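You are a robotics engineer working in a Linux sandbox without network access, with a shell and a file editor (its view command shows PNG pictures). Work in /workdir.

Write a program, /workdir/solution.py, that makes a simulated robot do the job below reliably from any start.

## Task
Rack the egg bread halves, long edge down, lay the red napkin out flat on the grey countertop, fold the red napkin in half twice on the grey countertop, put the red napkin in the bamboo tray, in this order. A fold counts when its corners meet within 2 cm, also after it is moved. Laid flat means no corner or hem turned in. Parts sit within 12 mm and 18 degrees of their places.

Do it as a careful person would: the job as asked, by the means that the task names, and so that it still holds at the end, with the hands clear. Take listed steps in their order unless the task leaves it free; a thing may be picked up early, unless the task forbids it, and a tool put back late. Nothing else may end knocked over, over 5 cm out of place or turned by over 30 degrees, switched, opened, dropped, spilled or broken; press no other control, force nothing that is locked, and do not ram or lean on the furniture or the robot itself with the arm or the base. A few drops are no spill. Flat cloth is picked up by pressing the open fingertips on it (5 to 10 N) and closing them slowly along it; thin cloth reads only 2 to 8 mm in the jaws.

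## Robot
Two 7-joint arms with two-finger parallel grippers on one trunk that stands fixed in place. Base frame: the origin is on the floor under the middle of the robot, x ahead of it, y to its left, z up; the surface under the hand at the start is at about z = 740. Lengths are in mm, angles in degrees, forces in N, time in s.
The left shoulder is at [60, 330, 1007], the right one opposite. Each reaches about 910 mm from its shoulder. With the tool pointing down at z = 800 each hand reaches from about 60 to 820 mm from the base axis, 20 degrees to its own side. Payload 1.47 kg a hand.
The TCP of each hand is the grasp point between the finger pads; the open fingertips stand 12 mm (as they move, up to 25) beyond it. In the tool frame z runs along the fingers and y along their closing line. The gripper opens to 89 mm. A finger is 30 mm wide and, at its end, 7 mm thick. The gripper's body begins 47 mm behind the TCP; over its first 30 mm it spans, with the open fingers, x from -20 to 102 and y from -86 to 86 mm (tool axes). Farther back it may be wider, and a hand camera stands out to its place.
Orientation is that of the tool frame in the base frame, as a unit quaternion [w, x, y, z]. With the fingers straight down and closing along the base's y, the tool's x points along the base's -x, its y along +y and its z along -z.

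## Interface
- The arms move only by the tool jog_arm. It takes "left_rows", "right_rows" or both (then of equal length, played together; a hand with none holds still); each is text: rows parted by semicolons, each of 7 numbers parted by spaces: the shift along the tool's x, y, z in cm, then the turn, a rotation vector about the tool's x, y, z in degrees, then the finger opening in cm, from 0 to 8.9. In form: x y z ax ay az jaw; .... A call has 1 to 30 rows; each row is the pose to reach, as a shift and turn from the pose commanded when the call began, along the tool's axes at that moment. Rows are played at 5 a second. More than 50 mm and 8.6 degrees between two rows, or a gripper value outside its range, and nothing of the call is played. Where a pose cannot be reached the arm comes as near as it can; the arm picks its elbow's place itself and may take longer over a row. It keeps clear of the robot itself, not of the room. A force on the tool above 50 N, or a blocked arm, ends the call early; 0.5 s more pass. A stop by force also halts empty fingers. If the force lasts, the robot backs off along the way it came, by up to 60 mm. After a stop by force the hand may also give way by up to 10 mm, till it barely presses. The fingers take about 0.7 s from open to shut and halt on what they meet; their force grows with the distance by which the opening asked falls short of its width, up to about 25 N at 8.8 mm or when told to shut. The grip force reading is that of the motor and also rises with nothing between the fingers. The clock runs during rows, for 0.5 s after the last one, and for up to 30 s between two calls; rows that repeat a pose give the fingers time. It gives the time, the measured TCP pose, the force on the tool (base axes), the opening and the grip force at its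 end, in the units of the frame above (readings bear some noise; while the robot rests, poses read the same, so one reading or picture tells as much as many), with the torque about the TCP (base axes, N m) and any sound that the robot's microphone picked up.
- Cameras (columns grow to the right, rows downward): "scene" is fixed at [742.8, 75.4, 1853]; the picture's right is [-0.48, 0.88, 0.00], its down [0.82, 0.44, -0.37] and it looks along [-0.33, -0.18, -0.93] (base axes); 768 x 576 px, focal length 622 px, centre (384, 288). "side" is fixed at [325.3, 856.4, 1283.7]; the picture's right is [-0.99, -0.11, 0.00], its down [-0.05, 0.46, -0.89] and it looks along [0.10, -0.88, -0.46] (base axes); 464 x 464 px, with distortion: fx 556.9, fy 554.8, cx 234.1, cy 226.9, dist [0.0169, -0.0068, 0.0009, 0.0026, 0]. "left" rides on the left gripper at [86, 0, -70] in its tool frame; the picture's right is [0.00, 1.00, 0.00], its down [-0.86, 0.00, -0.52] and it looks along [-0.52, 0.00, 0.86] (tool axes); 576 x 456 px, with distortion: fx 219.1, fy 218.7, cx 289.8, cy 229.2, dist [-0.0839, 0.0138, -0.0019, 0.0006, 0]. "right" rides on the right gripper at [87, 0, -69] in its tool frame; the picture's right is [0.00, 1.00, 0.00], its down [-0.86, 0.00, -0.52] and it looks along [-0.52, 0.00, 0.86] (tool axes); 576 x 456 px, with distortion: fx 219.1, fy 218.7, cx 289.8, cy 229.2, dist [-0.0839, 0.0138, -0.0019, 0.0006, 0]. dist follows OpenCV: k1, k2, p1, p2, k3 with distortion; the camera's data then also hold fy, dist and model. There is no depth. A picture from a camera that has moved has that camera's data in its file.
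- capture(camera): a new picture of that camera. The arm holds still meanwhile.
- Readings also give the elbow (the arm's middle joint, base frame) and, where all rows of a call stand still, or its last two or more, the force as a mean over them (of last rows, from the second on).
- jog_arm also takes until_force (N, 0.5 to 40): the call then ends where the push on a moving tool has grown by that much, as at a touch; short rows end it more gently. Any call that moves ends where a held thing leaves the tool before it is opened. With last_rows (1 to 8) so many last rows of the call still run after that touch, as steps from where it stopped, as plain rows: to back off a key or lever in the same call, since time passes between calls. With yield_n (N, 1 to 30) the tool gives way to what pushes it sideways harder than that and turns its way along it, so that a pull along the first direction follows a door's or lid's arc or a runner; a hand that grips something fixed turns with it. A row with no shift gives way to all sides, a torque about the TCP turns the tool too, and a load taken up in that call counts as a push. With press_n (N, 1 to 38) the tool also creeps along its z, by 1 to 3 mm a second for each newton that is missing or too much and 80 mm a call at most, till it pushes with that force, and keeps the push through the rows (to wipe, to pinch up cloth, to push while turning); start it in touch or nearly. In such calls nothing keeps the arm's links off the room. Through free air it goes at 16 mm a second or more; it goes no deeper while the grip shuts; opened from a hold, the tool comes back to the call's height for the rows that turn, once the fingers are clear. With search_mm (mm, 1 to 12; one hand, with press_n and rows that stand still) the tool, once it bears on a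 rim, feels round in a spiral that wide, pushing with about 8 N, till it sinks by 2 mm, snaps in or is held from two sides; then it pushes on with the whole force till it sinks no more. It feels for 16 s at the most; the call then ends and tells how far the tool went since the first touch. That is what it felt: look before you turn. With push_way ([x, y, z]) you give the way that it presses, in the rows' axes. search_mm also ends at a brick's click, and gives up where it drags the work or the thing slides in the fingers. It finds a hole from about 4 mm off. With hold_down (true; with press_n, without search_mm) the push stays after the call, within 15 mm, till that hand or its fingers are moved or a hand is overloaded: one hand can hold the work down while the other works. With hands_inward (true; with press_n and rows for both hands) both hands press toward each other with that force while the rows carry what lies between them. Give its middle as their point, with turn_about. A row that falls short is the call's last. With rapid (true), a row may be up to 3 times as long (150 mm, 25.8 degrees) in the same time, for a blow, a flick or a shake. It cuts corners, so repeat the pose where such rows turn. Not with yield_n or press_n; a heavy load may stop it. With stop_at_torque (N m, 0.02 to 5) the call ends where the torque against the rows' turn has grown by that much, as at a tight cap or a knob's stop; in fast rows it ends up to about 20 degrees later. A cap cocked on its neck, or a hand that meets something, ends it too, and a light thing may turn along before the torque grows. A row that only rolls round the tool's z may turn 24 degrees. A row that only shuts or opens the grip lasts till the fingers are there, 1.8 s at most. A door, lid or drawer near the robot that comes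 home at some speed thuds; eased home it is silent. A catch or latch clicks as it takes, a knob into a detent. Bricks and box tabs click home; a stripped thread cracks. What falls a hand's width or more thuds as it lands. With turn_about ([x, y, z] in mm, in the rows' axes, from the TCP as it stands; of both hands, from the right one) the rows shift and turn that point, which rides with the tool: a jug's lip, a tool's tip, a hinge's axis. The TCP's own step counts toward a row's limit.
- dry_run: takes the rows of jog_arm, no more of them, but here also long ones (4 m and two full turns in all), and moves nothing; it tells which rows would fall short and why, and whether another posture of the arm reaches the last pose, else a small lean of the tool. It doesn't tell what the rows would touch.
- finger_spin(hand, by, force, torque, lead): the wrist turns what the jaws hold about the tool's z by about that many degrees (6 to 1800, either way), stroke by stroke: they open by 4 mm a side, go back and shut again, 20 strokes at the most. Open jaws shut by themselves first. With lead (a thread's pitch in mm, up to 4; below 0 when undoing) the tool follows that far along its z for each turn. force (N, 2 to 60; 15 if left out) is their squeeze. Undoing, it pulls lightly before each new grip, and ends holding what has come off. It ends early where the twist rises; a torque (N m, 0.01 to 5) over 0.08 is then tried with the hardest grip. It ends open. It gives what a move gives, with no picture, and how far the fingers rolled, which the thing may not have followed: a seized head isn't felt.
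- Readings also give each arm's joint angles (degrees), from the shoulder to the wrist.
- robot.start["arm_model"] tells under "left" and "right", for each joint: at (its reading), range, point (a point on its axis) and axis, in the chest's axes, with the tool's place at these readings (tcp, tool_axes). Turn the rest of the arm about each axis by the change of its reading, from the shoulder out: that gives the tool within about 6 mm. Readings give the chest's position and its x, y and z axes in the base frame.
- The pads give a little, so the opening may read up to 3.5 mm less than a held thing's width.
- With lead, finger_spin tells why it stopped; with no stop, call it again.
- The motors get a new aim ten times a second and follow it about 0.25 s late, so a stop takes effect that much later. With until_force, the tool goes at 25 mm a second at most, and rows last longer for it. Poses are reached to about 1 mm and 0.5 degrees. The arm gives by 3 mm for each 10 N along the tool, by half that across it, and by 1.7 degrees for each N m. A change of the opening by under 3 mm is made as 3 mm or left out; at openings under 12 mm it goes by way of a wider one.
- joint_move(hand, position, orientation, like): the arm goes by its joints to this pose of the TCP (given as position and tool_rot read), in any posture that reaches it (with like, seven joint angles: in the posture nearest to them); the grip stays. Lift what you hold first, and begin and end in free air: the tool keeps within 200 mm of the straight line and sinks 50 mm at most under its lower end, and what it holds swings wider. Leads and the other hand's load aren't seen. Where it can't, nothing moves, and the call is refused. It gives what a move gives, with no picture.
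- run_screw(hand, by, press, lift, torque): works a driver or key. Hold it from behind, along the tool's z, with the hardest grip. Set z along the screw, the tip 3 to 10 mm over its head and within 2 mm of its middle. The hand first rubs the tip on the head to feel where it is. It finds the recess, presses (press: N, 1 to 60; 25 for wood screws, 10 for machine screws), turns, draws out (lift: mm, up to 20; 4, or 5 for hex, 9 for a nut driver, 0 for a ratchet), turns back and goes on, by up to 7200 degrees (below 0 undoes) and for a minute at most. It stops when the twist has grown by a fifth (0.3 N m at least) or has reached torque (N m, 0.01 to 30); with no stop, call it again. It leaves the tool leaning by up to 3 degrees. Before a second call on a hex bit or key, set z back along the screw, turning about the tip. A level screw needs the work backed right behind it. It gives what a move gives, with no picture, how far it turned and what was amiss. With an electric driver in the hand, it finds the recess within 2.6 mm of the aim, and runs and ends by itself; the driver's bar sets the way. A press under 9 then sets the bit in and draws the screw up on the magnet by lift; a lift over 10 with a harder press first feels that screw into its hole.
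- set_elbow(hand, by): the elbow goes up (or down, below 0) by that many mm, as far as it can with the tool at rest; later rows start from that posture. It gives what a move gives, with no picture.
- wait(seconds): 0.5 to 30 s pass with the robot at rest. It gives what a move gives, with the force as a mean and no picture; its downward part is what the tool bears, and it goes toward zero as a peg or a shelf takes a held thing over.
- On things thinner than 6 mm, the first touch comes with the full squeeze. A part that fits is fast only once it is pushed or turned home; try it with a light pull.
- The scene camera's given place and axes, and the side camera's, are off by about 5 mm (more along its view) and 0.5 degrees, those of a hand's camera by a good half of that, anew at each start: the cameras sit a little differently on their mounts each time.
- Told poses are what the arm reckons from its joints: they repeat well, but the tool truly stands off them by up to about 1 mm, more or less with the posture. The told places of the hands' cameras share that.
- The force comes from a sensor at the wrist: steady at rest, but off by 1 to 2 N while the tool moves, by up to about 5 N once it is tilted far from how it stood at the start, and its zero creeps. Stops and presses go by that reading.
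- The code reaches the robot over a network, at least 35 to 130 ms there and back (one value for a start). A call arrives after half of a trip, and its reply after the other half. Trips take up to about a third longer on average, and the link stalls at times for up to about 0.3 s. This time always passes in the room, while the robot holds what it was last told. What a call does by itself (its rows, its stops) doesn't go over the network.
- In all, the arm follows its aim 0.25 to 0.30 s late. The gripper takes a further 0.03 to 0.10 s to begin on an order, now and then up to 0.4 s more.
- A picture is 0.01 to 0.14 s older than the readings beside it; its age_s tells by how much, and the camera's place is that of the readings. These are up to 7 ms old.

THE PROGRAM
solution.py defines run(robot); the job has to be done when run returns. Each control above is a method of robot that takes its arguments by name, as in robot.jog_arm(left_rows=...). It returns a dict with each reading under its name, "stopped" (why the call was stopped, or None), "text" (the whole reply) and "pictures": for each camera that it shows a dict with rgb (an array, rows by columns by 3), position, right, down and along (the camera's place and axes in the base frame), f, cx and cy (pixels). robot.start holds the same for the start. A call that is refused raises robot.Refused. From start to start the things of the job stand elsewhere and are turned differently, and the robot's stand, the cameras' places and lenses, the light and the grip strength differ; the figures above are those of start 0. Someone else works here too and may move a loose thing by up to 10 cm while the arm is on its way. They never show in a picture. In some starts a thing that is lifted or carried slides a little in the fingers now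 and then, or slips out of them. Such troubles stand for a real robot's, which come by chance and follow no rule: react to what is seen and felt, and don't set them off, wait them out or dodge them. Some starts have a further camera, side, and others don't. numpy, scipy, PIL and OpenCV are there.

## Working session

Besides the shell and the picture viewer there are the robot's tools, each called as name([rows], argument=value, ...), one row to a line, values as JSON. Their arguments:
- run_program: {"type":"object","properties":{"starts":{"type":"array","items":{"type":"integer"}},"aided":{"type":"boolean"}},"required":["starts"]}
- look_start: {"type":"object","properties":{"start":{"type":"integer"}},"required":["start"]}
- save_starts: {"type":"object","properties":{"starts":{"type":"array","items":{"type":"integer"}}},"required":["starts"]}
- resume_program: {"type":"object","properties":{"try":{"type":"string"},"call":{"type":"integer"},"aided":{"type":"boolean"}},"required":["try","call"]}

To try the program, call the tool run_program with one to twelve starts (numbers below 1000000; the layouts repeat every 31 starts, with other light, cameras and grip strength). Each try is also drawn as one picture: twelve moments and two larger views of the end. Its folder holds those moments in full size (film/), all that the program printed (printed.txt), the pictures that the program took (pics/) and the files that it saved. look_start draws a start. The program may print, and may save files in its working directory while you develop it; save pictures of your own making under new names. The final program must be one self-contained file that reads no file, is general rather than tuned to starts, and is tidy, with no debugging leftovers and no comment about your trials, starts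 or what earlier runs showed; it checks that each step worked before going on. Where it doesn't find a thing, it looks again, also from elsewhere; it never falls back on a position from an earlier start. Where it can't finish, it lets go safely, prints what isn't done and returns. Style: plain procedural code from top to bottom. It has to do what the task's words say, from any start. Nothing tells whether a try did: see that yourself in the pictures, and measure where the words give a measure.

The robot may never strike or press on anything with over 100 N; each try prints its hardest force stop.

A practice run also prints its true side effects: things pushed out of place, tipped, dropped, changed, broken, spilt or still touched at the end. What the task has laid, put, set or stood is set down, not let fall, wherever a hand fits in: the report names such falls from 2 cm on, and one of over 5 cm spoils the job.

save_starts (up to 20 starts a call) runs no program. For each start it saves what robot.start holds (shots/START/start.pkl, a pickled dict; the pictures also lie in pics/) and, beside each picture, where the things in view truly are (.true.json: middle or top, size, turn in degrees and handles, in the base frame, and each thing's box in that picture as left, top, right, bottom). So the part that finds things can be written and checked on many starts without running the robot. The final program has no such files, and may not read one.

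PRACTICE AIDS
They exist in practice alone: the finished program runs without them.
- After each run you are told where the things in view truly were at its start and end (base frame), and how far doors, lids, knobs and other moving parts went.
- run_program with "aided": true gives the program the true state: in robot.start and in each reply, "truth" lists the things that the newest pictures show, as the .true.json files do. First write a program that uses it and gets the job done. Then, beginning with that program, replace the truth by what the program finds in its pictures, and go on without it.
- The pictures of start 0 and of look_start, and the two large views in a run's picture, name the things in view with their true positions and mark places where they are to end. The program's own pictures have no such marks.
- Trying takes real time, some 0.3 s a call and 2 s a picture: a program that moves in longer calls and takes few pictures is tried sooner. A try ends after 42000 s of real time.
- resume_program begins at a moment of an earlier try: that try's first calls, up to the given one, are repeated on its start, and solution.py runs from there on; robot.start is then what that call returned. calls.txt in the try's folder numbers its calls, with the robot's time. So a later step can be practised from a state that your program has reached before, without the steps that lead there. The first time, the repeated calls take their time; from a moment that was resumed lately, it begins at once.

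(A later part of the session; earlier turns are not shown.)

```bash
cd /workdir; cat src/e_eyes.py src/f_cloth.py src/dev_log.py; cat dev/g1.py tools/b.sh tools/off.py
```

```text
# ---------------------------------------------------------------- seeing the napkin
#
# The napkin is checked, with a pale stripe along two of its hems and red squares along the other two.
# A place on it is measured from the corner between the pale hems. A mark is such a place with the way in from it.

PERIOD, STRIPE = 33.0, 10.0
CORNERS = [(a, b) for a in (0, SIDE) for b in (0, SIDE)]
HEMS = [((SIDE + PERIOD + STRIPE) / 2, b) for b in (0, SIDE)]
Mark = collections.namedtuple('Mark', 'score xy yaw place')


def pattern(place, along, inward):
    """The tone of napkin and countertop at offsets from a place on the napkin's rim."""
    a, b = (start + (-offset if start == SIDE else offset) for start, offset in zip(place, (along, inward)))
    pale = sum(ramp(np.abs(wrap(c - STRIPE / 2, PERIOD)), STRIPE / 2 + 2.6, STRIPE / 2 - 2.6) for c in (a, b))
    depth = np.minimum(np.minimum(a, SIDE - a), np.minimum(b, SIDE - b))
    return (np.log1p(np.interp(pale, [0, 1, 2], [8.8, 2.6, 1.1]) * ramp(depth, -2.6, 2.6)) / math.log(11)).astype(np.float32)


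def marks(picture, centre, half, places, yaws=range(0, 360, 6), pitch=2.0, size=42, least=0.6, margin=10):
    """Where these corners, or places on a hem, lie with a margin of bare countertop round them; the best first."""
    across = np.arange(-margin, size, pitch)
    along, inward = np.meshgrid(across if places[0] in CORNERS else np.arange(0, size + 8, pitch) - size / 2 - 2, across)
    grid, found = plane((0, 0), half + size + 8, 0, pitch), []
    tones = {place: pattern(place, along, inward) for place in places}
    for yaw in yaws:
        points = spot(centre, TABLE + 2) + grid @ level(yaw).T
        image = sample(picture, 'tone', points)
        power, hidden = (cv2.boxFilter(layer, -1, along.shape[::-1], anchor=(0, 0), normalize=False)[:1 - along.shape[0], :1 - along.shape[1]]
                         for layer in (image * image, 1 - sample(picture, 'seen', points)))
        for place, tone in tones.items():
            energy = (tone * tone).sum()
            shared = cv2.matchTemplate(image, tone, cv2.TM_CCORR)
            gain = np.clip(shared / energy, 0.8, 1.1)
            misfit = np.sqrt(np.maximum(power - 2 * gain * shared + gain * gain * energy, 0) / energy) / gain
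            score = 1 - misfit - 5 * hidden / tone.size
            for row, column in np.argwhere((score > least) & (score == cv2.dilate(score, disc(3)))):
                xy = points[row, column, :2] - along[0, 0] * unit(yaw) + margin * unit(yaw + 90)
                if np.abs(xy - centre).max() < half:
                    found.append(Mark(float(score[row, column]), xy, yaw, place))
    return apart(found)


def apart(found):
    """The marks that have no better one close by, the best first."""
    kept = []
    for mark in sorted(found, key=lambda mark: -mark.score):
        if all(length(mark.xy - other.xy) > 18 for other in kept):
            kept.append(mark)
    return kept


def napkin_in(picture):
    points = plane((560, room['lane'] + 350), 560, TABLE + 10, 4)
    parts = blobs(closed(sample(picture, 'red', points) * sample(picture, 'seen', points) > 0.5, 4), 150)
    return [(points[parts[0]].min(0) + points[parts[0]].max(0))[:2] / 2] if parts else None


def cloth_in(pictures, centre):
    """A grid round the centre and the part of it that the napkin covers, each half as its own hand sees it."""
    points = plane(centre, 280, TABLE + 2, 2)
    left, right = (sample(pictures[hand], 'tone', points) * sample(pictures[hand], 'seen', points) for hand in HANDS)
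    tone = np.where(points[..., 1] > centre[1], left, right)
    red = sum(sample(pictures[hand], 'red', points) for hand in HANDS) > 0.5
    parts = [part for part in blobs(opened(closed(tone > 0.4, 4), 2), 600) if red[part].mean() > 0.15]
    return points, ndimage.binary_fill_holes(parts[0]) if parts else None


def view_napkin(robot):
    """Looks at the napkin from both sides; returns the two pictures and the points that it covers."""
    for _ in range(5):
        centre = room['napkin']
        for hand in sorted(HANDS, key=lambda hand: (position(hand)[1] - centre[1]) * SIDES[hand]):
            point = spot(centre + (0, 85 * SIDES[hand]), 935)
            move(robot, {hand: at(z=max(position(hand)[2], 850), jaw=88)})
            repose(robot, hand, at(point, point[2], 90 * SIDES[hand], reach_lean(hand, point)))
        pictures = {hand: look(robot, hand) for hand in HANDS}
        points, cloth = cloth_in(pictures, centre)
        if cloth is None:
            found = search(robot, napkin_in)
            if not found:
                break
            room['napkin'] = found[0]
            continue
        room['napkin'] = (points[cloth].min(0) + points[cloth].max(0))[:2] / 2
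        if length(room['napkin'] - centre) < 45:
            return pictures, points[cloth][:, :2]
    raise Trouble('the napkin was not found')


def marks_on(pictures, cloth, places, least):
    """The marks round the napkin, each from the hand on its side."""
    centre, half = room['napkin'], np.ptp(cloth, axis=0).max() / 2 + 15
    return apart(mark for hand in HANDS for mark in marks(pictures[hand], centre, half, places, least=least)
                 if (mark.xy[1] - centre[1]) * SIDES[hand] > -35 and np.abs(cloth - mark.xy).max(1).min() < 12)


# ---------------------------------------------------------------- handling cloth

Grip = collections.namedtuple('Grip', 'xy yaw width')


def squeeze(robot, hands):
    """Shuts again the jaws that have halted with too little force."""
    weak = [hand for hand in hands if now[hand + '_grasp_force'] < 12]
    if weak:
        play(robot, {hand: [[0, 0, 0, 0, 0, 0, jaw] for jaw in (3.3, 0, 0)] for hand in weak})


def lean_for(hand, grip):
    """The lean with which a hand gets both fingertips down for this grip; None if it cannot."""
    leans = leans_to_reach(hand, spot(grip.xy, TABLE), grip.yaw, 8, 2)
    fits = leans and length(grip.xy - shoulder(hand)[:2]) > 240
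    return sum(leans) if fits and abs(wrap(grip.yaw - outward(hand, grip.xy))) < 170 else None


def over(hand, grip, height):
    """The waypoint with the open fingertips this far above the countertop."""
    lean = lean_for(hand, grip)
    axes = frame(grip.yaw, (0, 0) if lean is None else lean)
    tip = spot(grip.xy, TABLE + height + 13 * abs(axes[2, 0]))
    return pose(tip - tip_length(grip.width) * axes[:, 2], axes, grip.width)


def close_along(robot, widths, sideways=None, press=7):
    """Closes the fingers slowly along what they press on; with a side (1 or -1 along y), that finger stays in place."""
    count = int(max(widths.values()) / 5)
    play(robot, {hand: [[0, (sideways[hand] if sideways else 0) * (width - max(jaw, 3)) / 2, tip_length(width) - tip_length(jaw), 0, 0, k % 2, jaw]
                        for k, jaw in enumerate(np.linspace(width, 0, count + 1)[1:])] for hand, width in widths.items()}, press_n=press)
    play(robot, {hand: [[0, 0, -rise, 0, 0, 0, 0] for rise in (1.5, 3, 4, 4, 4)] for hand in widths})
    squeeze(robot, widths)


def gather(robot, grips, sideways=None, floor=0, press=7):
    """Presses the open fingertips on the cloth and pinches it up."""
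    move(robot, {hand: over(hand, grip, floor + 30) for hand, grip in grips.items()})
    move(robot, {hand: over(hand, grip, floor + 4) for hand, grip in grips.items()}, step=15)
    dwell(robot, grips, 3, press_n=press)
    close_along(robot, {hand: grip.width for hand, grip in grips.items()}, sideways, press)


def has_cloth(hand, least=0.7):
    return jaws[hand] == 0 and opening(hand) > least


def pinch(robot, grips, floor=0):
    """Pinches up the cloth, again with a hand that has too little of it; True if all hands have some."""
    poor = grips
    for _ in range(3):
        gather(robot, poor, SIDES, floor)
        poor = {hand: grip for hand, grip in grips.items() if not has_cloth(hand, 1.3)}
        if not poor:
            break
        say('  again', [opening(hand) for hand in poor]) #DEV
    return all(has_cloth(hand) for hand in grips)


def together(robot, steps, **options):
    """Moves the hands through steps, each of which holds a waypoint for every one of them."""
    return move(robot, {hand: [step[hand] for step in steps] for hand in steps[0]}, **options)


def smooth_off(robot, outwards):
    """Opens the hands while they press lightly, which draws out the pleats that they made."""
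    dwell(robot, outwards, 2, press_n=4)
    play(robot, {hand: [[0, np.sign(axes_of(hand)[:2, 1] @ way) * jaw / 2, tip_length(0) - tip_length(jaw), 0, 0, 0, jaw]
                        for jaw in np.linspace(0, 44, 10)[1:]] for hand, way in outwards.items()}, press_n=4)
    move(robot, {hand: [at(z=position(hand)[2] + 15), at(z=850)] for hand in outwards}, step=25)


def let_go(robot):
    """Lowers what cloth the hands hold, opens them and takes them up."""
    holding = [hand for hand in HANDS if has_cloth(hand)]
    if holding:
        move(robot, {hand: reaching(hand, position(hand)[:2], 800) for hand in holding}, step=25)
        move(robot, {hand: at(z=775) for hand in holding}, step=5, until_force=4)
    dwell(robot, HANDS, 2, 40)
    move(robot, {hand: at(z=max(position(hand)[2], 860)) for hand in HANDS})


def tauten(robot, most):
    """Draws the hands apart till the cloth between them is straight; returns their distance."""
    span = (position('left') - position('right'))[:2]
    way = span / length(span)
    if length(span) < most:
        move(robot, {'left': at(position('right')[:2] + way * most)}, step=3.5, until_force=2.5)
    dwell(robot, HANDS, 2)
    pull = (force('right') - force('left'))[:2] @ way / 2
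    return length((position('left') - position('right'))[:2]) - max(pull - 1, 0)


# ---------------------------------------------------------------- laying the napkin flat

Hold = collections.namedtuple('Hold', 'score xy tangent colour end')


def holds_on(pictures, cloth, corners):
    """Places to take the napkin by. A tangent has the cloth on its left; end is -1 or 1 where a hem starts or ends."""
    holds = [Hold(mark.score, mark.xy, mark.yaw, mark.place[1], -1) for mark in corners]
    holds += [Hold(mark.score, mark.xy, mark.yaw - 90, mark.place[0], 1) for mark in corners]
    holds += [Hold(mark.score, mark.xy, mark.yaw, mark.place[1], 0) for mark in marks_on(pictures, cloth, HEMS, 0.79)]
    for way in range(0, 360, 15):
        reach = cloth @ unit(way)
        rim = cloth[reach > reach.max() - 5]
        middle = rim[np.linalg.norm(rim - rim.mean(0), axis=1).argmin()]
        if (np.linalg.norm(cloth - middle + 14 * unit(way), axis=1) < 20).sum() > 240:
            holds.append(Hold(0.7, middle, way + 90, None, 0))
    return holds


def grip_at(hold, turn=0):
    return Grip(hold.xy - hold.end * 32 * unit(hold.tangent) + 13 * unit(hold.tangent + 90), hold.tangent - 90 + turn, 40)


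def on_one_hem(first, last):
    chord = last.xy - first.xy
    bends = wrap(heading(chord) - first.tangent), wrap(last.tangent - heading(chord))
    return (first.end <= 0 <= last.end and {first.colour, last.colour} - {None} != {0, SIDE} and -35 < min(bends) and max(bends) < 80
            and length(chord) < (SIDE + 15) * unit(0.35 * sum(bends))[0])


def keep_apart(grips):
    """Whether the wrists and cameras pass each other, on the way to these grips and while they turn the hem round."""
    wrists = [[grip.xy, grip.xy - 76 * unit(outward(hand, grip.xy))] for hand, grip in grips.items()]
    if min(length(a - b) for a, b in itertools.product(*wrists)) < 112:
        return False
    ways = [waypoints(hand, [over(hand, grips[hand], 110)]) for hand in HANDS]
    span = grips['left'].xy - grips['right'].xy
    for share in np.linspace(0, 1, 9):
        coming = [(point[:2], point[3]) for point in (start + share * (end - start) for start, end in ways)]
        half = length(span) / 2 * unit(90 + wrap(heading(span) - 90) * share)
        lifting = [(SIDES[hand] * half, wrap(grips[hand].yaw) * share) for hand in HANDS]
        for hands in (coming, lifting):
            left, right = ([(xy, 56), (xy + 80 * unit(yaw), 28)] for xy, yaw in hands)
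            if any(length(a - b) < r + s for a, r in left for b, s in right):
                return False
    return True


def best_pair(holds):
    """Grips for both hands on one hem, as far apart as can be, and the way (1 or -1 along x) to lay it down."""
    choices = []
    for first, last in filter(lambda pair: on_one_hem(*pair), itertools.permutations(holds, 2)):
        for way, (right, left) in ((1, (first, last)), (-1, (last, first))):
            grips = {'left': grip_at(left, 90 - 90 * way), 'right': grip_at(right, 90 - 90 * way)}
            span = grips['left'].xy - grips['right'].xy
            twist = abs(wrap(heading(span) - 90))
            if length(span) > 125 and twist < 110:
                sure = sum(900 * (min(hold.score, 0.87) - 0.87) + abs(hold.end) * np.interp(hold.score, [0.74, 0.8], [40, 150]) for hold in (first, last))
                choices.append((min(length(span), 220) + sure - twist / 2 + 10 * way, grips, way, last.end - first.end))
    for _, grips, way, corners in sorted(choices, key=lambda choice: -choice[0])[:60]:
        if all(lean_for(hand, grips[hand]) is not None for hand in HANDS) and keep_apart(grips):
            return grips, way, corners
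    return None


def lay_out(robot, grips, way, corners):
    """Lifts the napkin by one hem, draws that straight and lays the napkin down behind it.

    Laid away from the robot, its tail is first drawn up over the countertop's edge, which wipes out turned-in corners.
    """
    move(robot, {hand: over(hand, grip, 110) for hand, grip in grips.items()})
    if not pinch(robot, grips):
        return let_go(robot)
    top, touch = (1110, 1028) if corners == 2 else (1150, 1055)
    end = room['work'] + (150 * way, 0)
    middle, span = (position('left') + position('right'))[:2] / 2, (position('left') - position('right'))[:2]
    high = end - (280 * way, 0)

    def both(centre, z, gap, lean, turned=0.0):
        across = unit(90 + wrap(heading(span) - 90) * turned)
        return {hand: reaching(hand, centre + SIDES[hand] * gap / 2 * across, z, wrap(grips[hand].yaw) * turned, (lean * way, 0))
                for hand in HANDS}

    gap = length(span)
    rise = [both(middle + (high - middle) * t * t, 770 + (top - 770) * t, gap, 25 * t, 1 - t) for t in (0.25, 0.5, 0.75, 1)]
    if not together(robot, rise, step=35):
        together(robot, rise[-1:], step=35)
    squeeze(robot, [hand for hand in HANDS if has_cloth(hand)])
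    if all(has_cloth(hand) for hand in HANDS):
        gap = tauten(robot, SIDE - 30)
    log('  gap', round(length(span)), round(gap), opening('left'), opening('right')) #DEV
    if way > 0:
        start = end[0] - max(room['front'] - 90, 160)
        legs = [(start, top, 25), (start, touch - 60, 25), (start - 140, touch - 70, 25)]
    else:
        legs = [(440, top, 25), (440, touch + 22, 25), (250, touch - 35, 25)]
    path = [both(end - (back * way, 0), z, gap, lean) for back, z, lean in legs + [(110, 865, 12), (25, 790, 0)]]
    path += [both(end - (back * way, 0), z, gap - loose, 0) for back, z, loose in ((12, 782, 6), (0, 768, 30), (0, 767, 0))]
    together(robot, path[:1], step=30, hold=3)
    if not together(robot, path[1:], step=30):
        together(robot, path[-4:], step=30)
    smooth_off(robot, {hand: unit(90 * SIDES[hand]) for hand in HANDS})
    room['napkin'] = room['work']


def wheel(robot):
    """Rests both hands on the spread napkin and turns it by a quarter, so that another hem comes to the far side."""
    centre = room['napkin']

    def both(turn, z):
        middle = centre + (room['work'] - centre) * (turn + 45) / 90
        return {hand: at(middle + 105 * unit(90 * SIDES[hand] + turn), z, 90 * SIDES[hand] + turn, (0, 0), 30) for hand in HANDS}

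    if together(robot, [both(-45, 830), both(-45, 772)], step=30):
        dwell(robot, HANDS, 3, press_n=3)
        together(robot, [both(turn, KEEP) for turn in range(-35, 46, 10)], step=15, turn=5.5, press_n=3)
    move(robot, {hand: at(z=850) for hand in HANDS}, step=25)
    room['napkin'] = room['work']


def pull_over(robot, holds):
    """Pulls the napkin across the working place with one hand, which also draws it out."""
    toward = room['work'] - room['napkin']
    way = unit(heading(toward) if length(toward) > 60 else -90 * np.sign(room['napkin'][1] - room['work'][1] or 1))
    choices = [(hold.score + abs(hold.end) / 10 + (hold.xy - room['napkin']) @ way / 300 - length(hold.xy - shoulder(hand)[:2]) / 5000,
                hand, grip_at(hold)._replace(yaw=easy_yaw(hand, hold.xy, hold.tangent - 90))) for hold in holds for hand in HANDS]
    choices = [choice for choice in choices if lean_for(*choice[1:]) is not None]
    if not choices:
        raise Trouble('the napkin is out of reach')
    _, hand, grip = max(choices, key=lambda choice: choice[0])
    say('  one hand', hand, grip.xy.round()) #DEV
    stand_aside(robot, 'left' if hand == 'right' else 'right')
    move(robot, {hand: over(hand, grip, 90)})
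    if pinch(robot, {hand: grip}):
        end = room['work'] + 120 * way - (30, 0)
        top = 800 if length(toward) > 150 else 960
        move(robot, {hand: [reaching(hand, grip.xy + 15 * way, top), reaching(hand, end - 15 * way, 790), reaching(hand, end, 768)]}, step=25)
        smooth_off(robot, {hand: way})
        room['napkin'] = room['work'] - (30, 0)
    else:
        let_go(robot)


def square_of(corners, cloth):
    """The corners from the near right one round to the near left one if the napkin lies flat and square, else None."""
    corners = sorted(corners[:4], key=lambda mark: heading(mark.xy - room['napkin']))
    if len(corners) < 4 or 4 * len(cloth) < 0.985 * SIDE ** 2:
        return None
    hems = zip(corners, corners[1:] + corners[:1])
    flat = all(-6 < length(end.xy - start.xy) - SIDE < 16 and start.place[1] == end.place[0] for start, end in hems)
    placed = length(room['napkin'] - room['work']) < 90 and abs(heading(corners[1].xy - corners[0].xy)) < 25
    return corners if flat and placed else None


def round_fourth(corners, cloth):
    """Of three corners, the two beside the fourth, and between them the bit of cloth that is nearest to its place."""
    first, last, opposite = max(itertools.permutations(corners), key=lambda trio: length(trio[0].xy - trio[1].xy))
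    tip = cloth[np.linalg.norm(cloth - (first.xy + last.xy - opposite.xy), axis=1).argmin()]
    return [first, Mark(0.87, tip, opposite.yaw + 180, (None, None)), last]


def flatten(robot):
    """Lays the napkin out flat; returns its corners."""
    way, nearly = 0, 0
    story = [] #DEV
    for _ in range(18):
        pictures, cloth = view_napkin(robot)
        corners = marks_on(pictures, cloth, CORNERS, 0.74)
        square = square_of(corners, cloth)
        story.append(lies_open()); log('view', story, [round(100 * m.score) for m in corners]) #DEV
        if square:
            say('flat', *story, [round(100 * m.score) for m in square], true_flat()) #DEV
            return square
        nearly += way > 0 and len(corners) == 3 and 4 * len(cloth) > 0.88 * SIDE ** 2
        if nearly == 2:
            story.append('F') #DEV
            corners, nearly = round_fourth(corners, cloth), 0
        holds = holds_on(pictures, cloth, corners)
        pair = length(room['napkin'] - room['work']) < 360 and best_pair(holds)
        if not pair:
            pull_over(robot, holds)
        elif pair[1] == way == -1 and 4 * len(cloth) > 0.7 * SIDE ** 2:
            story.append('W') #DEV
            wheel(robot)
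        else:
            story.append('+-'[pair[1] < 0] + str(pair[2])) #DEV
            lay_out(robot, *pair)
            way = pair[1]
    say('NOT flat', *story) #DEV
    raise Trouble('the napkin does not come to lie flat')


# ---------------------------------------------------------------- DEV
import os, time, traceback, builtins, pickle
START = int(os.getcwd().split('start')[-1].split('_')[0])
LOG = open('log.txt', 'a'); T0 = time.time(); TRUTH = {}; CAP = 6000
def log(*a): builtins.print(*a, file=LOG, flush=True)
def say(*a): builtins.print(*a); log('##', *a)
class Spy:
    def __init__(s, r): s.r = r; s.Refused = r.Refused; s.start = r.start; s.n = 0; s.low = (999, ''); s.truth(r.start)
    def truth(s, r):
        T = r.get('truth') or []
        for t in T:
            o = TRUTH.get(t['name'])
            if o and t['name'] in ('toast rack', 'bamboo tray') and length(np.subtract(o['centre'], t['centre'])) > 6: say('TRUTHMOVE', t['name'], o['centre'], o['yaw'], t['centre'], t['yaw'], now['time'])
            TRUTH[t['name']] = t
        B = [t for t in T if 'bread' in t['name']]
        if B: TRUTH['breads'] = B
        return T
    def __getattr__(s, name):
        def f(**kw):
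            try: r = getattr(s.r, name)(**kw)
            except s.Refused as e: log('REFUSED', name, str(e)[:200]); raise
            s.n += 1; T = s.truth(r)
            fr = [f for f in traceback.extract_stack()[:-1] if f.name not in ('play', 'move', 'dwell', 'look', 'cap', 'repose', 'f', 'run', '<module>', '<dictcomp>', '<listcomp>', '_run_code', '_run_module_as_main')][-1]; who = fr.name
            if name == 'capture':
                with open('caps.pkl', 'ab') as fh: pickle.dump(dict(n=s.n, who=who, line=fr.lineno, camera=kw['camera'], now={k: v for k, v in now.items() if k not in ('truth', 'text')}, truth=T, greys=dict(greys), mounts=dict(mounts), room=dict(room)), fh)
            ex = {k: v for k, v in kw.items() if not k.endswith('_rows') and k not in ('position', 'orientation', 'like')}
            line = f"{s.n} {time.time()-T0:.0f}s t={r.get('time')} {who} {name[:3]} {' '.join(f'{k}={v}' for k, v in ex.items())}"
            if name != 'capture':
                for h in HANDS:
                    if (h + '_rows' in kw or kw.get('hand') == h) and h + '_position' in r:
                        w, x, y, z = r[h + '_tool_rot']; yw, ln = yaw_and_lean(Rotation.from_quat([x, y, z, w]).as_matrix())
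                        line += f" |{h[0]} {np.round(r[h+'_position']).astype(int).tolist()} y{yw:.0f} l{ln[0]:.0f},{ln[1]:.0f} F{np.round(r[h+'_force'],1).tolist()} j{r[h+'_opening']}/{r[h+'_grasp_force']} q7={r[h+'_joint angles'][6]:.0f}".replace(', ', ',')
                        if 'press_n' in kw: line += f" T{np.round(Rotation.from_quat([x, y, z, w]).as_matrix().T @ r[h+'_torque'],2).tolist()}".replace(', ', ',')
            elif any(t['name'] == 'red napkin' for t in T): line += f" nap {nap()} {TRUTH['red napkin']['lies_open']}"
            if 'right_elbow' in r and 'tray' in room and r['right_elbow'][1] - room['wall'] < 135:
                line += f" ELBOW {r['right_elbow'][1] - room['wall']:.0f}"; s.low = min(getattr(s, 'low', (999,)), (round(r['right_elbow'][1] - room['wall']), who))
            if r.get('stopped') and 'until_force' not in kw and 'left the tool' not in r['stopped']: builtins.print('STOP', s.n, who, r['stopped'][:100])
            if time.time() - T0 > CAP: raise TimeoutError('cap')
            if r.get('stopped'): line += ' STOP ' + r['stopped'][:90]
            if 'sound' in r.get('text', '') : line += ' SOUND ' + r['text'][r['text'].index('sound'):][:60]
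            log(line)
            return r
        return f
def nap(): return str(np.array(TRUTH['red napkin']['own_corners']).astype(int).tolist()).replace(', ', ',')
def ncorners(): return np.array(TRUTH['red napkin']['own_corners'], float)
def spread():
    C = ncorners(); return round(max(np.linalg.norm(a - b) for a in C for b in C))
def has_truth(): return 'red napkin' in TRUTH
def lies_open(): return TRUTH['red napkin']['lies_open'] if has_truth() else ''
def pairs(): return sorted(round(length(a - b)) for a, b in itertools.combinations(ncorners(), 2))
def true_flat(): return (pairs()[0], int(ncorners()[:, 2].max())) if has_truth() else ''
def true_half(): return pairs()[:2] if has_truth() else ''
def true_quarter(): return f'{spread()} ' + str((ncorners() - spot(ncorners().mean(0), 741)).round().astype(int).tolist()).replace(', ', ',') if has_truth() else ''
def true_in_tray(): return ((ncorners() - spot(room['tray'][0], 745)) @ level(room['tray'][1])).round().astype(int).tolist() if has_truth() else ''
def true_tray():
    if not has_truth(): return ''
    t = TRUTH['bamboo tray']; log('hang', room.get('hang'))
    return f"{spread()} {str(true_in_tray()).replace(', ', ',')} {((np.array(TRUTH['red napkin']['centre'][:2]) - t['centre'][:2]) @ level(room['tray'][1])[:2, :2]).round()} {TRUTH['red napkin']['top_z']}"
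def true_slot(slot):
    if 'breads' not in TRUTH: return ()
    r = TRUTH['toast rack']; yaw = room['rack'][1] + wrap(r['yaw'] - room['rack'][1], 180)
    seat = spot(np.array(r['centre'][:2]) + unit(yaw + 90) * SLOTS[slot], 771)
    t = min(TRUTH['breads'], key=lambda t: length(np.array(t['centre']) - seat))
    return *((np.array(t['centre']) - seat) @ level(yaw)).round().astype(int).tolist(), t['tilt']
def restore(run, n):
    fh = open(f'/workdir/runs/{run}/caps.pkl', 'rb'); best = None
    while True:
        try: r = pickle.load(fh)
        except EOFError: break
        if r['n'] <= n: best = r
    greys.update(best['greys']); mounts.update(best['mounts']); room.update(best['room'])
    now['arm_model'] = best['now']['arm_model']; now['chest position'] = best['now']['chest position']
    for t in best['truth']: TRUTH[t['name']] = t
job = main = run
def run(robot):
    robot = Spy(robot); note(robot.start)
    if 'arm_model' not in now: now['arm_model'] = {'left': {'point': [[60, 330, 0]]}, 'right': {'point': [[60, -330, 0]]}}
    if 'left_position' not in now: note(robot.wait(seconds=0.5))
    for h in HANDS: jaws[h] = 0 if opening(h) < 9 else min(88, opening(h))
    try: main(robot); log('END', now['time'])
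    except Exception as e: say('EXC', repr(e)[:100], [(f.name, f.lineno) for f in traceback.extract_tb(e.__traceback__)][-4:])
    if robot.low[0] < 999: say('elbow', robot.low)
CAP = 3100; ROUNDS = 1
ORDER = [130, 131, 151, 134, 137, 139, 140, 143, 147, 149, 150, 154]
def PRESS(): return (4, 11)[ORDER.index(START) % 2]
#!/bin/bash
cd /workdir; cat src/[a-c]_*.py $(ls src/[e-y]_*.py 2>/dev/null) src/dev_log.py "$@" > solution.py; python3 -m py_compile solution.py && wc -l solution.py
import sys,glob,json,os,pickle; sys.path.insert(0,'/workdir/tools')
import vis
for f in sorted(glob.glob('/workdir/src/[a-c]_*.py'))+sorted(glob.glob('/workdir/src/[e-y]_*.py')): exec(compile(open(f).read(),f,'exec'))
def truth(n):
    T=json.load(open(f'/workdir/shots/{n}/pics/000_scene.true.json')); return T if isinstance(T,list) else T['things']
def begin(n):
    s=pickle.load(open(f'/workdir/shots/{n}/start.pkl','rb')); now.clear(); note(s); greys.clear(); mounts.clear()
    return {c:develop(p,c) for c,p in s['pictures'].items()}
def caps(run,cam=None,who=None):
    """yields (record, developed picture getter) for the captures of a run"""
    R=[]; fh=open(f'/workdir/runs/{run}/caps.pkl','rb')
    while True:
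        try: R.append(pickle.load(fh))
        except EOFError: break
    fs=[f for f in sorted(glob.glob(f'/workdir/runs/{run}/pics/*.png'),key=lambda f:int(os.path.basename(f).split('_')[0])) if '/000_' not in f][-len(R):]
    for r,f in zip(R,fs): r['file']=f; r['run']=run
    return [r for r in R if (cam is None or r['camera']==cam) and (who is None or who in r['who'])]
def dev(r):
    now.update(r['now']); greys.clear(); greys.update(r['greys']); mounts.clear(); mounts.update(r['mounts']); room.update(r['room'])
    return develop(vis.load(r['file']),r['camera'])
def show(m): return np.ascontiguousarray(np.swapaxes(m,0,1)[::-1,::-1])
def save(ims,cols,name='a'): cv2.imwrite(f'/workdir/view/{name}.png',vis.grid(ims,cols))
def draw(ps,c,half,pitch,ms=(),T=None,label=''):
    P=plane(c,half,741,pitch); im=None
    for p in ps:
        a=sample(p,'rgb',P)
        if im is None: im=a
        else:
            m=(P[...,1]<c[1]); im[m]=a[m]
    im=show(im)[:,:,::-1].copy()
    px=lambda q:(int((half-(q[1]-c[1]))/pitch),int((half-(q[0]-c[0]))/pitch))
    if T is not None:
        for q in T: cv2.circle(im,px(q),4,(0,255,0),1)
    for m in ms:
        col=(255,255,0) if m.place in CORNERS else (0,255,255)
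        cv2.line(im,px(m.xy),px(m.xy+20*unit(m.yaw)),col,1); cv2.line(im,px(m.xy),px(m.xy+20*unit(m.yaw+90)),col,1)
        if m.score: cv2.putText(im,'%d%s'%(m.score*100,''.join('P' if v==0 else 'R' if v==SIDE else '' for v in m.place)),px(m.xy-14*unit(m.yaw+90)+(0,10)),0,0.4,col,1)
    cv2.putText(im,label,(5,16),0,0.5,(255,255,0),1)
    return im
def ntruth(r): 
    T=[t for t in r['truth'] if t['name']=='red napkin']; return T[0] if T else None
```

```bash
cd /workdir; cat src/c_bread.py
```

```text
# ---------------------------------------------------------------- the bread
#
# A half that lies flat can only be taken across its width, and has to be held by its faces to go into a slot.
# So the right hand passes it to the left, which rolls it upright and gives it back.
# A half's axes are its length, width and thickness.

PASS_TILT = 25
TO_LEFT = np.array([0, *unit(PASS_TILT)])
PASS_UP = np.array([0, *unit(PASS_TILT + 90)])
SOFT = 4


def spanned(lengthwise, widthwise):
    return np.stack([lengthwise, widthwise, np.cross(lengthwise, widthwise)], 1)


def passing_place():
    return np.array([430, max(room['wall'] + 440, -380), 880])


def held_as(middle, axes):
    """A thing's place and axes as the right tool sees them."""
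    back = axes_of('right').T
    return back @ (middle - position('right')), back @ axes


def bringing(held, middle, axes):
    """The waypoint at which the right hand has what it holds at this place."""
    tool = axes @ held[1].T
    return pose(middle - tool @ held[0], tool)


def holds(hand, size):
    return abs(opening(hand) - size) < 4.5 and now[hand + '_grasp_force'] > 2.5


def grip(robot, hand, size):
    """Closes softly on bread of this size."""
    dwell(robot, [hand], 2, size - SOFT)
    return holds(hand, size)


def off_the_wall(point, yaw):
    """Of the two yaws with this closing line, one that suits the wrist and keeps the camera off the wall."""
    yaw = easy_yaw('right', point, yaw)
    return yaw + 180 if point[1] + 104 * unit(yaw)[1] - 22 * abs(unit(yaw)[0]) < room['wall'] + 15 else yaw


def draw_nearer(robot, middle):
    """Rests the fingertips on a half that is too far off to grip and slides it in."""
    way = outward('right', middle)
    out = spot(unit(way), 0)
    tip = spot(middle, TABLE + BREAD[2])
    axes = frame(way, reach_lean('right', tip, 10))
    start = tip + 15 * axes[:, 0] - tip_length(24) * axes[:, 2]
    pull = length(middle - shoulder('right')[:2]) - 690
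    move(robot, {'right': [pose(start - 30 * out + 60 * UP, axes, 24), pose(start + 15 * UP)]})
    move(robot, {'right': pose(start - 8 * UP)}, step=2, until_force=1.5)
    down = (axes_of('right').T @ -UP).tolist()
    move(robot, {'right': pose(position('right') - pull * out)}, step=10, press_n=3, push_way=down)
    move(robot, {'right': at(z=start[2] + 60)}, step=20)
    return middle - pull * unit(way)


def lay_flat(robot, middle, yaw):
    """Pushes a half that stands on edge or lies on something sideways, so that it comes to lie on the countertop."""
    way = unit(yaw + 90) if unit(yaw + 90)[1] < 0 else unit(yaw - 90)
    way = -way if middle[1] + 110 * way[1] < room['tray'][0][1] + 120 else way
    start = middle - 45 * way
    lean = reach_lean('right', spot(start, 800))
    repose(robot, 'right', at(start, 900, off_the_wall(start, yaw), lean))
    move(robot, {'right': at(z=840, jaw=10)})
    move(robot, {'right': at(z=TABLE + 48)}, step=5, until_force=3)
    move(robot, {'right': [at(start + 85 * way), at(z=880)]}, step=12)


def pick_bread(robot, middle, yaw):
    """Takes the half near this place across its width and lifts it; returns how it is held, or None."""
    for _ in range(5):
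        yaw = off_the_wall(middle, yaw)
        leans = leans_to_reach('right', spot(middle, TABLE + 8), yaw, 48, 6)
        axes = frame(yaw, sum(leans) if leans else reach_lean('right', spot(middle, TABLE + 40)))
        tip = spot(middle - 6 * unit(yaw), TABLE + 2.5 + 15 * abs(axes[2, 0]) + 28 * abs(axes[2, 1]))
        down = tip - tip_length(BREAD[1]) * axes[:, 2]
        above = down - 75 * axes[:, 2]
        if length(position('right') - above) > 90:
            repose(robot, 'right', pose(spot(above - 20 * axes[:, 2], 890), axes))
        move(robot, {'right': pose(above, axes, 64)}, hold=1)
        found = loose(flat_breads(look(robot, 'right'), middle, 190))
        if not found:
            return None
        seen, heads = min(found, key=lambda bread: length(bread[0] - middle))
        shift, turn = seen - middle, wrap(heads - yaw, 180)
        middle, yaw = seen, yaw + turn
        room['breads'] = [bread for bread in room['breads'] if length(bread[0] - middle) > 30]
        if length(shift) > 20 or abs(turn) > 12:
            continue
        if not leans:
            middle = draw_nearer(robot, middle)
            continue
        axes = level(turn) @ axes
        down = tip + spot(shift, 0) - tip_length(BREAD[1]) * axes[:, 2]
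        move(robot, {'right': pose(down - 22 * axes[:, 2], axes)}, step=30)
        move(robot, {'right': pose(down)}, step=4, until_force=5)
        short = position('right')[2] - down[2]
        if short < 9 and grip(robot, 'right', BREAD[1]):
            held = held_as(spot(middle, TABLE + short + BREAD[2] / 2), level(yaw))
            move(robot, {'right': pose(spot(down - 30 * axes[:, 2], 885))}, step=30)
            if holds('right', BREAD[1]):
                return held
        say('  pick', round(short), opening('right')) #DEV
        dwell(robot, ['right'], 2, 64)
        move(robot, {'right': pose(above)})
        if short >= 9:
            lay_flat(robot, middle, yaw)
    return None


def left_beside(gap, yaw=KEEP, jaw=KEEP):
    """The left hand's waypoint on the line along which it takes a half by its end."""
    point = passing_place() + TO_LEFT * (BREAD[0] / 2 - 22 + tip_length(BREAD[2]) + gap)
    return at(point, point[2], yaw, (0, 90 - PASS_TILT), jaw)


def pass_to_left(robot, held, axes, size):
    """The right hand, which grips this size, gives its half to the left."""
    roll = 0 if size == BREAD[1] else 90
    move(robot, {'left': left_beside(110, roll, 38)})
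    if not (repose(robot, 'right', bringing(held, passing_place(), axes)) and holds('right', size)):
        return False
    move(robot, {'left': [left_beside(35), left_beside(15), left_beside(0)]})
    if not grip(robot, 'left', BREAD[2]):
        dwell(robot, ['left'], 2, 38)
        move(robot, {'left': left_beside(110)})
        return False
    dwell(robot, ['right'], 2, size + 15)
    move(robot, {'right': pose(position('right') - 55 * axes_of('right')[:, 2])}, step=30)
    return holds('left', BREAD[2])


def take_upright(robot, tilt):
    """The right hand takes the half from the left by its faces, leaning back from its camera by tilt."""
    side = -1 if tilt < 0 else 1
    axes = frame(90 * side, (0, -PASS_TILT - abs(tilt)))
    for depth in np.array([13, 19]) - 5 * math.sin(math.radians(abs(tilt))):
        point = passing_place() + PASS_UP * (BREAD[1] / 2 - depth) - tip_length(BREAD[2]) * axes[:, 2]
        move(robot, {'left': left_beside(0, 90), 'right': pose(point - 45 * axes[:, 2], axes, 38)})
        if not holds('left', BREAD[2]):
            return None
        if move(robot, {'right': pose(point)}, step=20) and grip(robot, 'right', BREAD[2]):
            held = held_as(passing_place(), spanned(side * TO_LEFT, PASS_UP))
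            dwell(robot, ['left'], 2, 38)
            move(robot, {'left': left_beside(60)})
            return held if holds('right', BREAD[2]) else None
        dwell(robot, ['right'], 2, 38)
    move(robot, {'right': pose(point - 60 * axes[:, 2])})
    return None


def put_back(robot):
    """Sets any half that a hand still holds down on the countertop, and leaves both hands open and clear."""
    for hand in ('right', 'left'):
        if now[hand + '_grasp_force'] > 2.5 and opening(hand) > 12:
            if hand == 'left':
                stand_aside(robot, 'right')
            place = passing_place()[:2] + (0, -110 if hand == 'right' else -40)
            move(robot, {hand: at(place, 860, 0 if hand == 'left' else KEEP, (0, 45 if hand == 'left' else 0))})
            move(robot, {hand: at(z=TABLE + 20)}, step=5, until_force=4)
            dwell(robot, [hand], 3, opening(hand) + 20)
            move(robot, {hand: pose(position(hand) - 90 * axes_of(hand)[:, 2])}, step=25)
    move(robot, {'right': at(z=max(position('right')[2], 890))})


def seat_of(slot):
    """Where the middle of a half that stands in this slot is."""
    middle, yaw = room['rack']
    return spot(middle + unit(yaw + 90) * SLOTS[slot], TABLE + PLATE[2] + BREAD[1] / 2 + 1)


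def track_rack(picture):
    """Renews the rack's place from a near picture; returns how far that shifted it, or None if it is not seen."""
    middle, yaw = room['rack']
    found = rack_in(picture, room['rack'])
    if not found:
        return None
    room['rack'] = found[0], yaw + wrap(found[1] - yaw, 180)
    return length(found[0] - middle) + abs(room['rack'][1] - yaw)


def inspect_rack(robot):
    """Looks at the rack from near by, till it is where it was thought to be."""
    for _ in range(4):
        middle, yaw = room['rack']
        way = outward('right', middle)
        point = spot(middle - 15 * unit(way), 900)
        repose(robot, 'right', at(point, point[2], way, reach_lean('right', point)))
        dwell(robot, ['right'], 1, 88)
        if track_rack(look(robot, 'right')) is None:
            found = search(robot, rack_in)
            if not found:
                break
            room['rack'] = found[0], yaw + wrap(found[1] - yaw, 180)
        elif length(room['rack'][0] - middle) < 30:
            return
    raise Trouble('the rack was not found')


def way_into(slot):
    """The tool's yaw for this slot, its lean back from the camera, and its lean across the slot."""
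    seat = seat_of(slot)
    yaw = off_the_wall(seat, room['rack'][1])
    leans = leans_to_reach('right', seat + 40 * UP, yaw, 48, 16)
    if not leans:
        raise Trouble('the rack is out of reach')
    return yaw, -leans[0] @ unit(yaw), leans[1]


def let_stand(robot, slot, axes):
    """Lets go of a half in its slot, looks at it, and shifts it along the slot if it is off."""
    for _ in range(3):
        down = position('right')
        dwell(robot, ['right'], 2, BREAD[2] + 7)
        move(robot, {'right': pose(down + 50 * axes[:, 1] - 25 * axes_of('right')[:, 2])}, step=20, hold=1)
        picture = look(robot, 'right')
        track_rack(picture)
        off = slot_offset(picture, seat_of(slot)) * spot(unit(room['rack'][1]), 0)
        (say if length(off) > 7 else log)('  seen', round(off[:2] @ unit(room['rack'][1])), 'true', *true_slot(slot)) #DEV
        if length(off) < 8:
            return
        move(robot, {'right': pose(down + 20 * axes[:, 1])}, step=25)
        move(robot, {'right': pose(down - 2 * UP)}, step=3, until_force=3)
        if grip(robot, 'right', BREAD[2]):
            move(robot, {'right': [pose(down + 6 * UP), pose(down + 6 * UP - off)]}, step=6)
            move(robot, {'right': pose(down - off - 2 * UP)}, step=2.5, until_force=3)
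    dwell(robot, ['right'], 2, BREAD[2] + 7)
    move(robot, {'right': pose(position('right') + 70 * axes[:, 1])}, step=20)


def stand_in(robot, held, tilt, slot):
    """Lowers the held half into a slot and lets go; False if it is still held or was lost."""
    sideways = [0, 3, -3]
    for _ in range(6):
        yaw, needed, across = way_into(slot)
        if abs(needed) > 8 and abs(needed) - tilt * np.sign(needed) > 8:
            return False
        axes = Rotation.from_rotvec([-across[1], across[0], 0], degrees=True).as_matrix() @ spanned(spot(unit(yaw), 0), UP)
        over = seat_of(slot) + 60 * axes[:, 1] - 12 * np.sign(tilt) * axes[:, 0]
        if length(position('right') - over) > 110:
            repose(robot, 'right', bringing(held, over + 30 * UP - tilt * axes[:, 0], axes))
        move(robot, {'right': bringing(held, over, axes)}, step=30, hold=1)
        shift = track_rack(look(robot, 'right')) if holds('right', BREAD[2]) else None
        if shift is None:
            return False
        if shift > 12:
            continue
        axes = level(wrap(room['rack'][1] - yaw, 180)) @ axes
        seat = seat_of(slot) - 8 * spot(axes[:, 1], 0) + 1.5 * UP + sideways.pop(0) * axes[:, 2]
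        move(robot, {'right': bringing(held, seat + 52 * axes[:, 1], axes)}, step=25)
        move(robot, {'right': [bringing(held, seat + height * axes[:, 1], axes) for height in (*range(48, 15, -4), *np.arange(15, -1, -2.5))]},
             until_force=3)
        short = (position('right') + axes_of('right') @ held[0] - seat)[2]
        if short > 5: say('  in', slot, 'short', round(short), 'tilt', round(tilt), round(length(across))) #DEV
        if short < 17:
            let_stand(robot, slot, axes)
            return True
        if not sideways:
            break
    move(robot, {'right': bringing(held, over, axes)}, step=25)
    return False


def rack_one(robot, held, free):
    """Turns the half in the right hand upright and stands it in one of the free slots."""
    axes, size = spanned(TO_LEFT, np.cross(PASS_UP, TO_LEFT)), BREAD[1]
    for attempt in range(3):
        if not pass_to_left(robot, held, axes, size):
            break
        if attempt:
            move(robot, {'right': at(z=position('right')[2] + 30)})
            inspect_rack(robot)
            free.append(free.pop(0))
            repose(robot, 'right', at(passing_place()[:2] - (0, 70), 980, 90, (0, -PASS_TILT)))
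        tilt = way_into(free[0])[1]
        held = take_upright(robot, tilt)
        if held and stand_in(robot, held, tilt, free[0]):
            return free.pop(0)
        if not (held and holds('right', BREAD[2])):
            break
        axes, size = spanned((-1 if tilt < 0 else 1) * TO_LEFT, PASS_UP), BREAD[2]
    say('  lost', attempt, opening('right'), opening('left'), str(now['stopped'])[:40]) #DEV
    put_back(robot)


def rack_breads(robot):
    """Stands every bread half in the rack; returns how many slots stay free."""
    waiting = left_beside(190, 0, 38)
    repose(robot, 'left', waiting)
    inspect_rack(robot)
    free, failures = list(range(len(SLOTS))), 0
    for _ in range(4 * len(SLOTS)):
        if not free:
            break
        room['breads'] = room['breads'] or (failures < 2 and search(robot, breads_in)) or []
        if not room['breads']:
            strays = search(robot, strays_in)
            if not strays:
                break
            lay_flat(robot, *strays[0])
            room['breads'], failures = strays[:1], 0
        room['breads'].sort(key=lambda bread: length(bread[0] - shoulder('right')[:2]))
        if length(position('left') - waiting[:3]) > 200:
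            repose(robot, 'left', waiting)
        move(robot, {'left': waiting})
        held = pick_bread(robot, *room['breads'].pop(0))
        failures = 0 if held else failures + 1
        if held:
            rack_one(robot, held, free)
        else: say('  no pick') #DEV
    return len(free)
```

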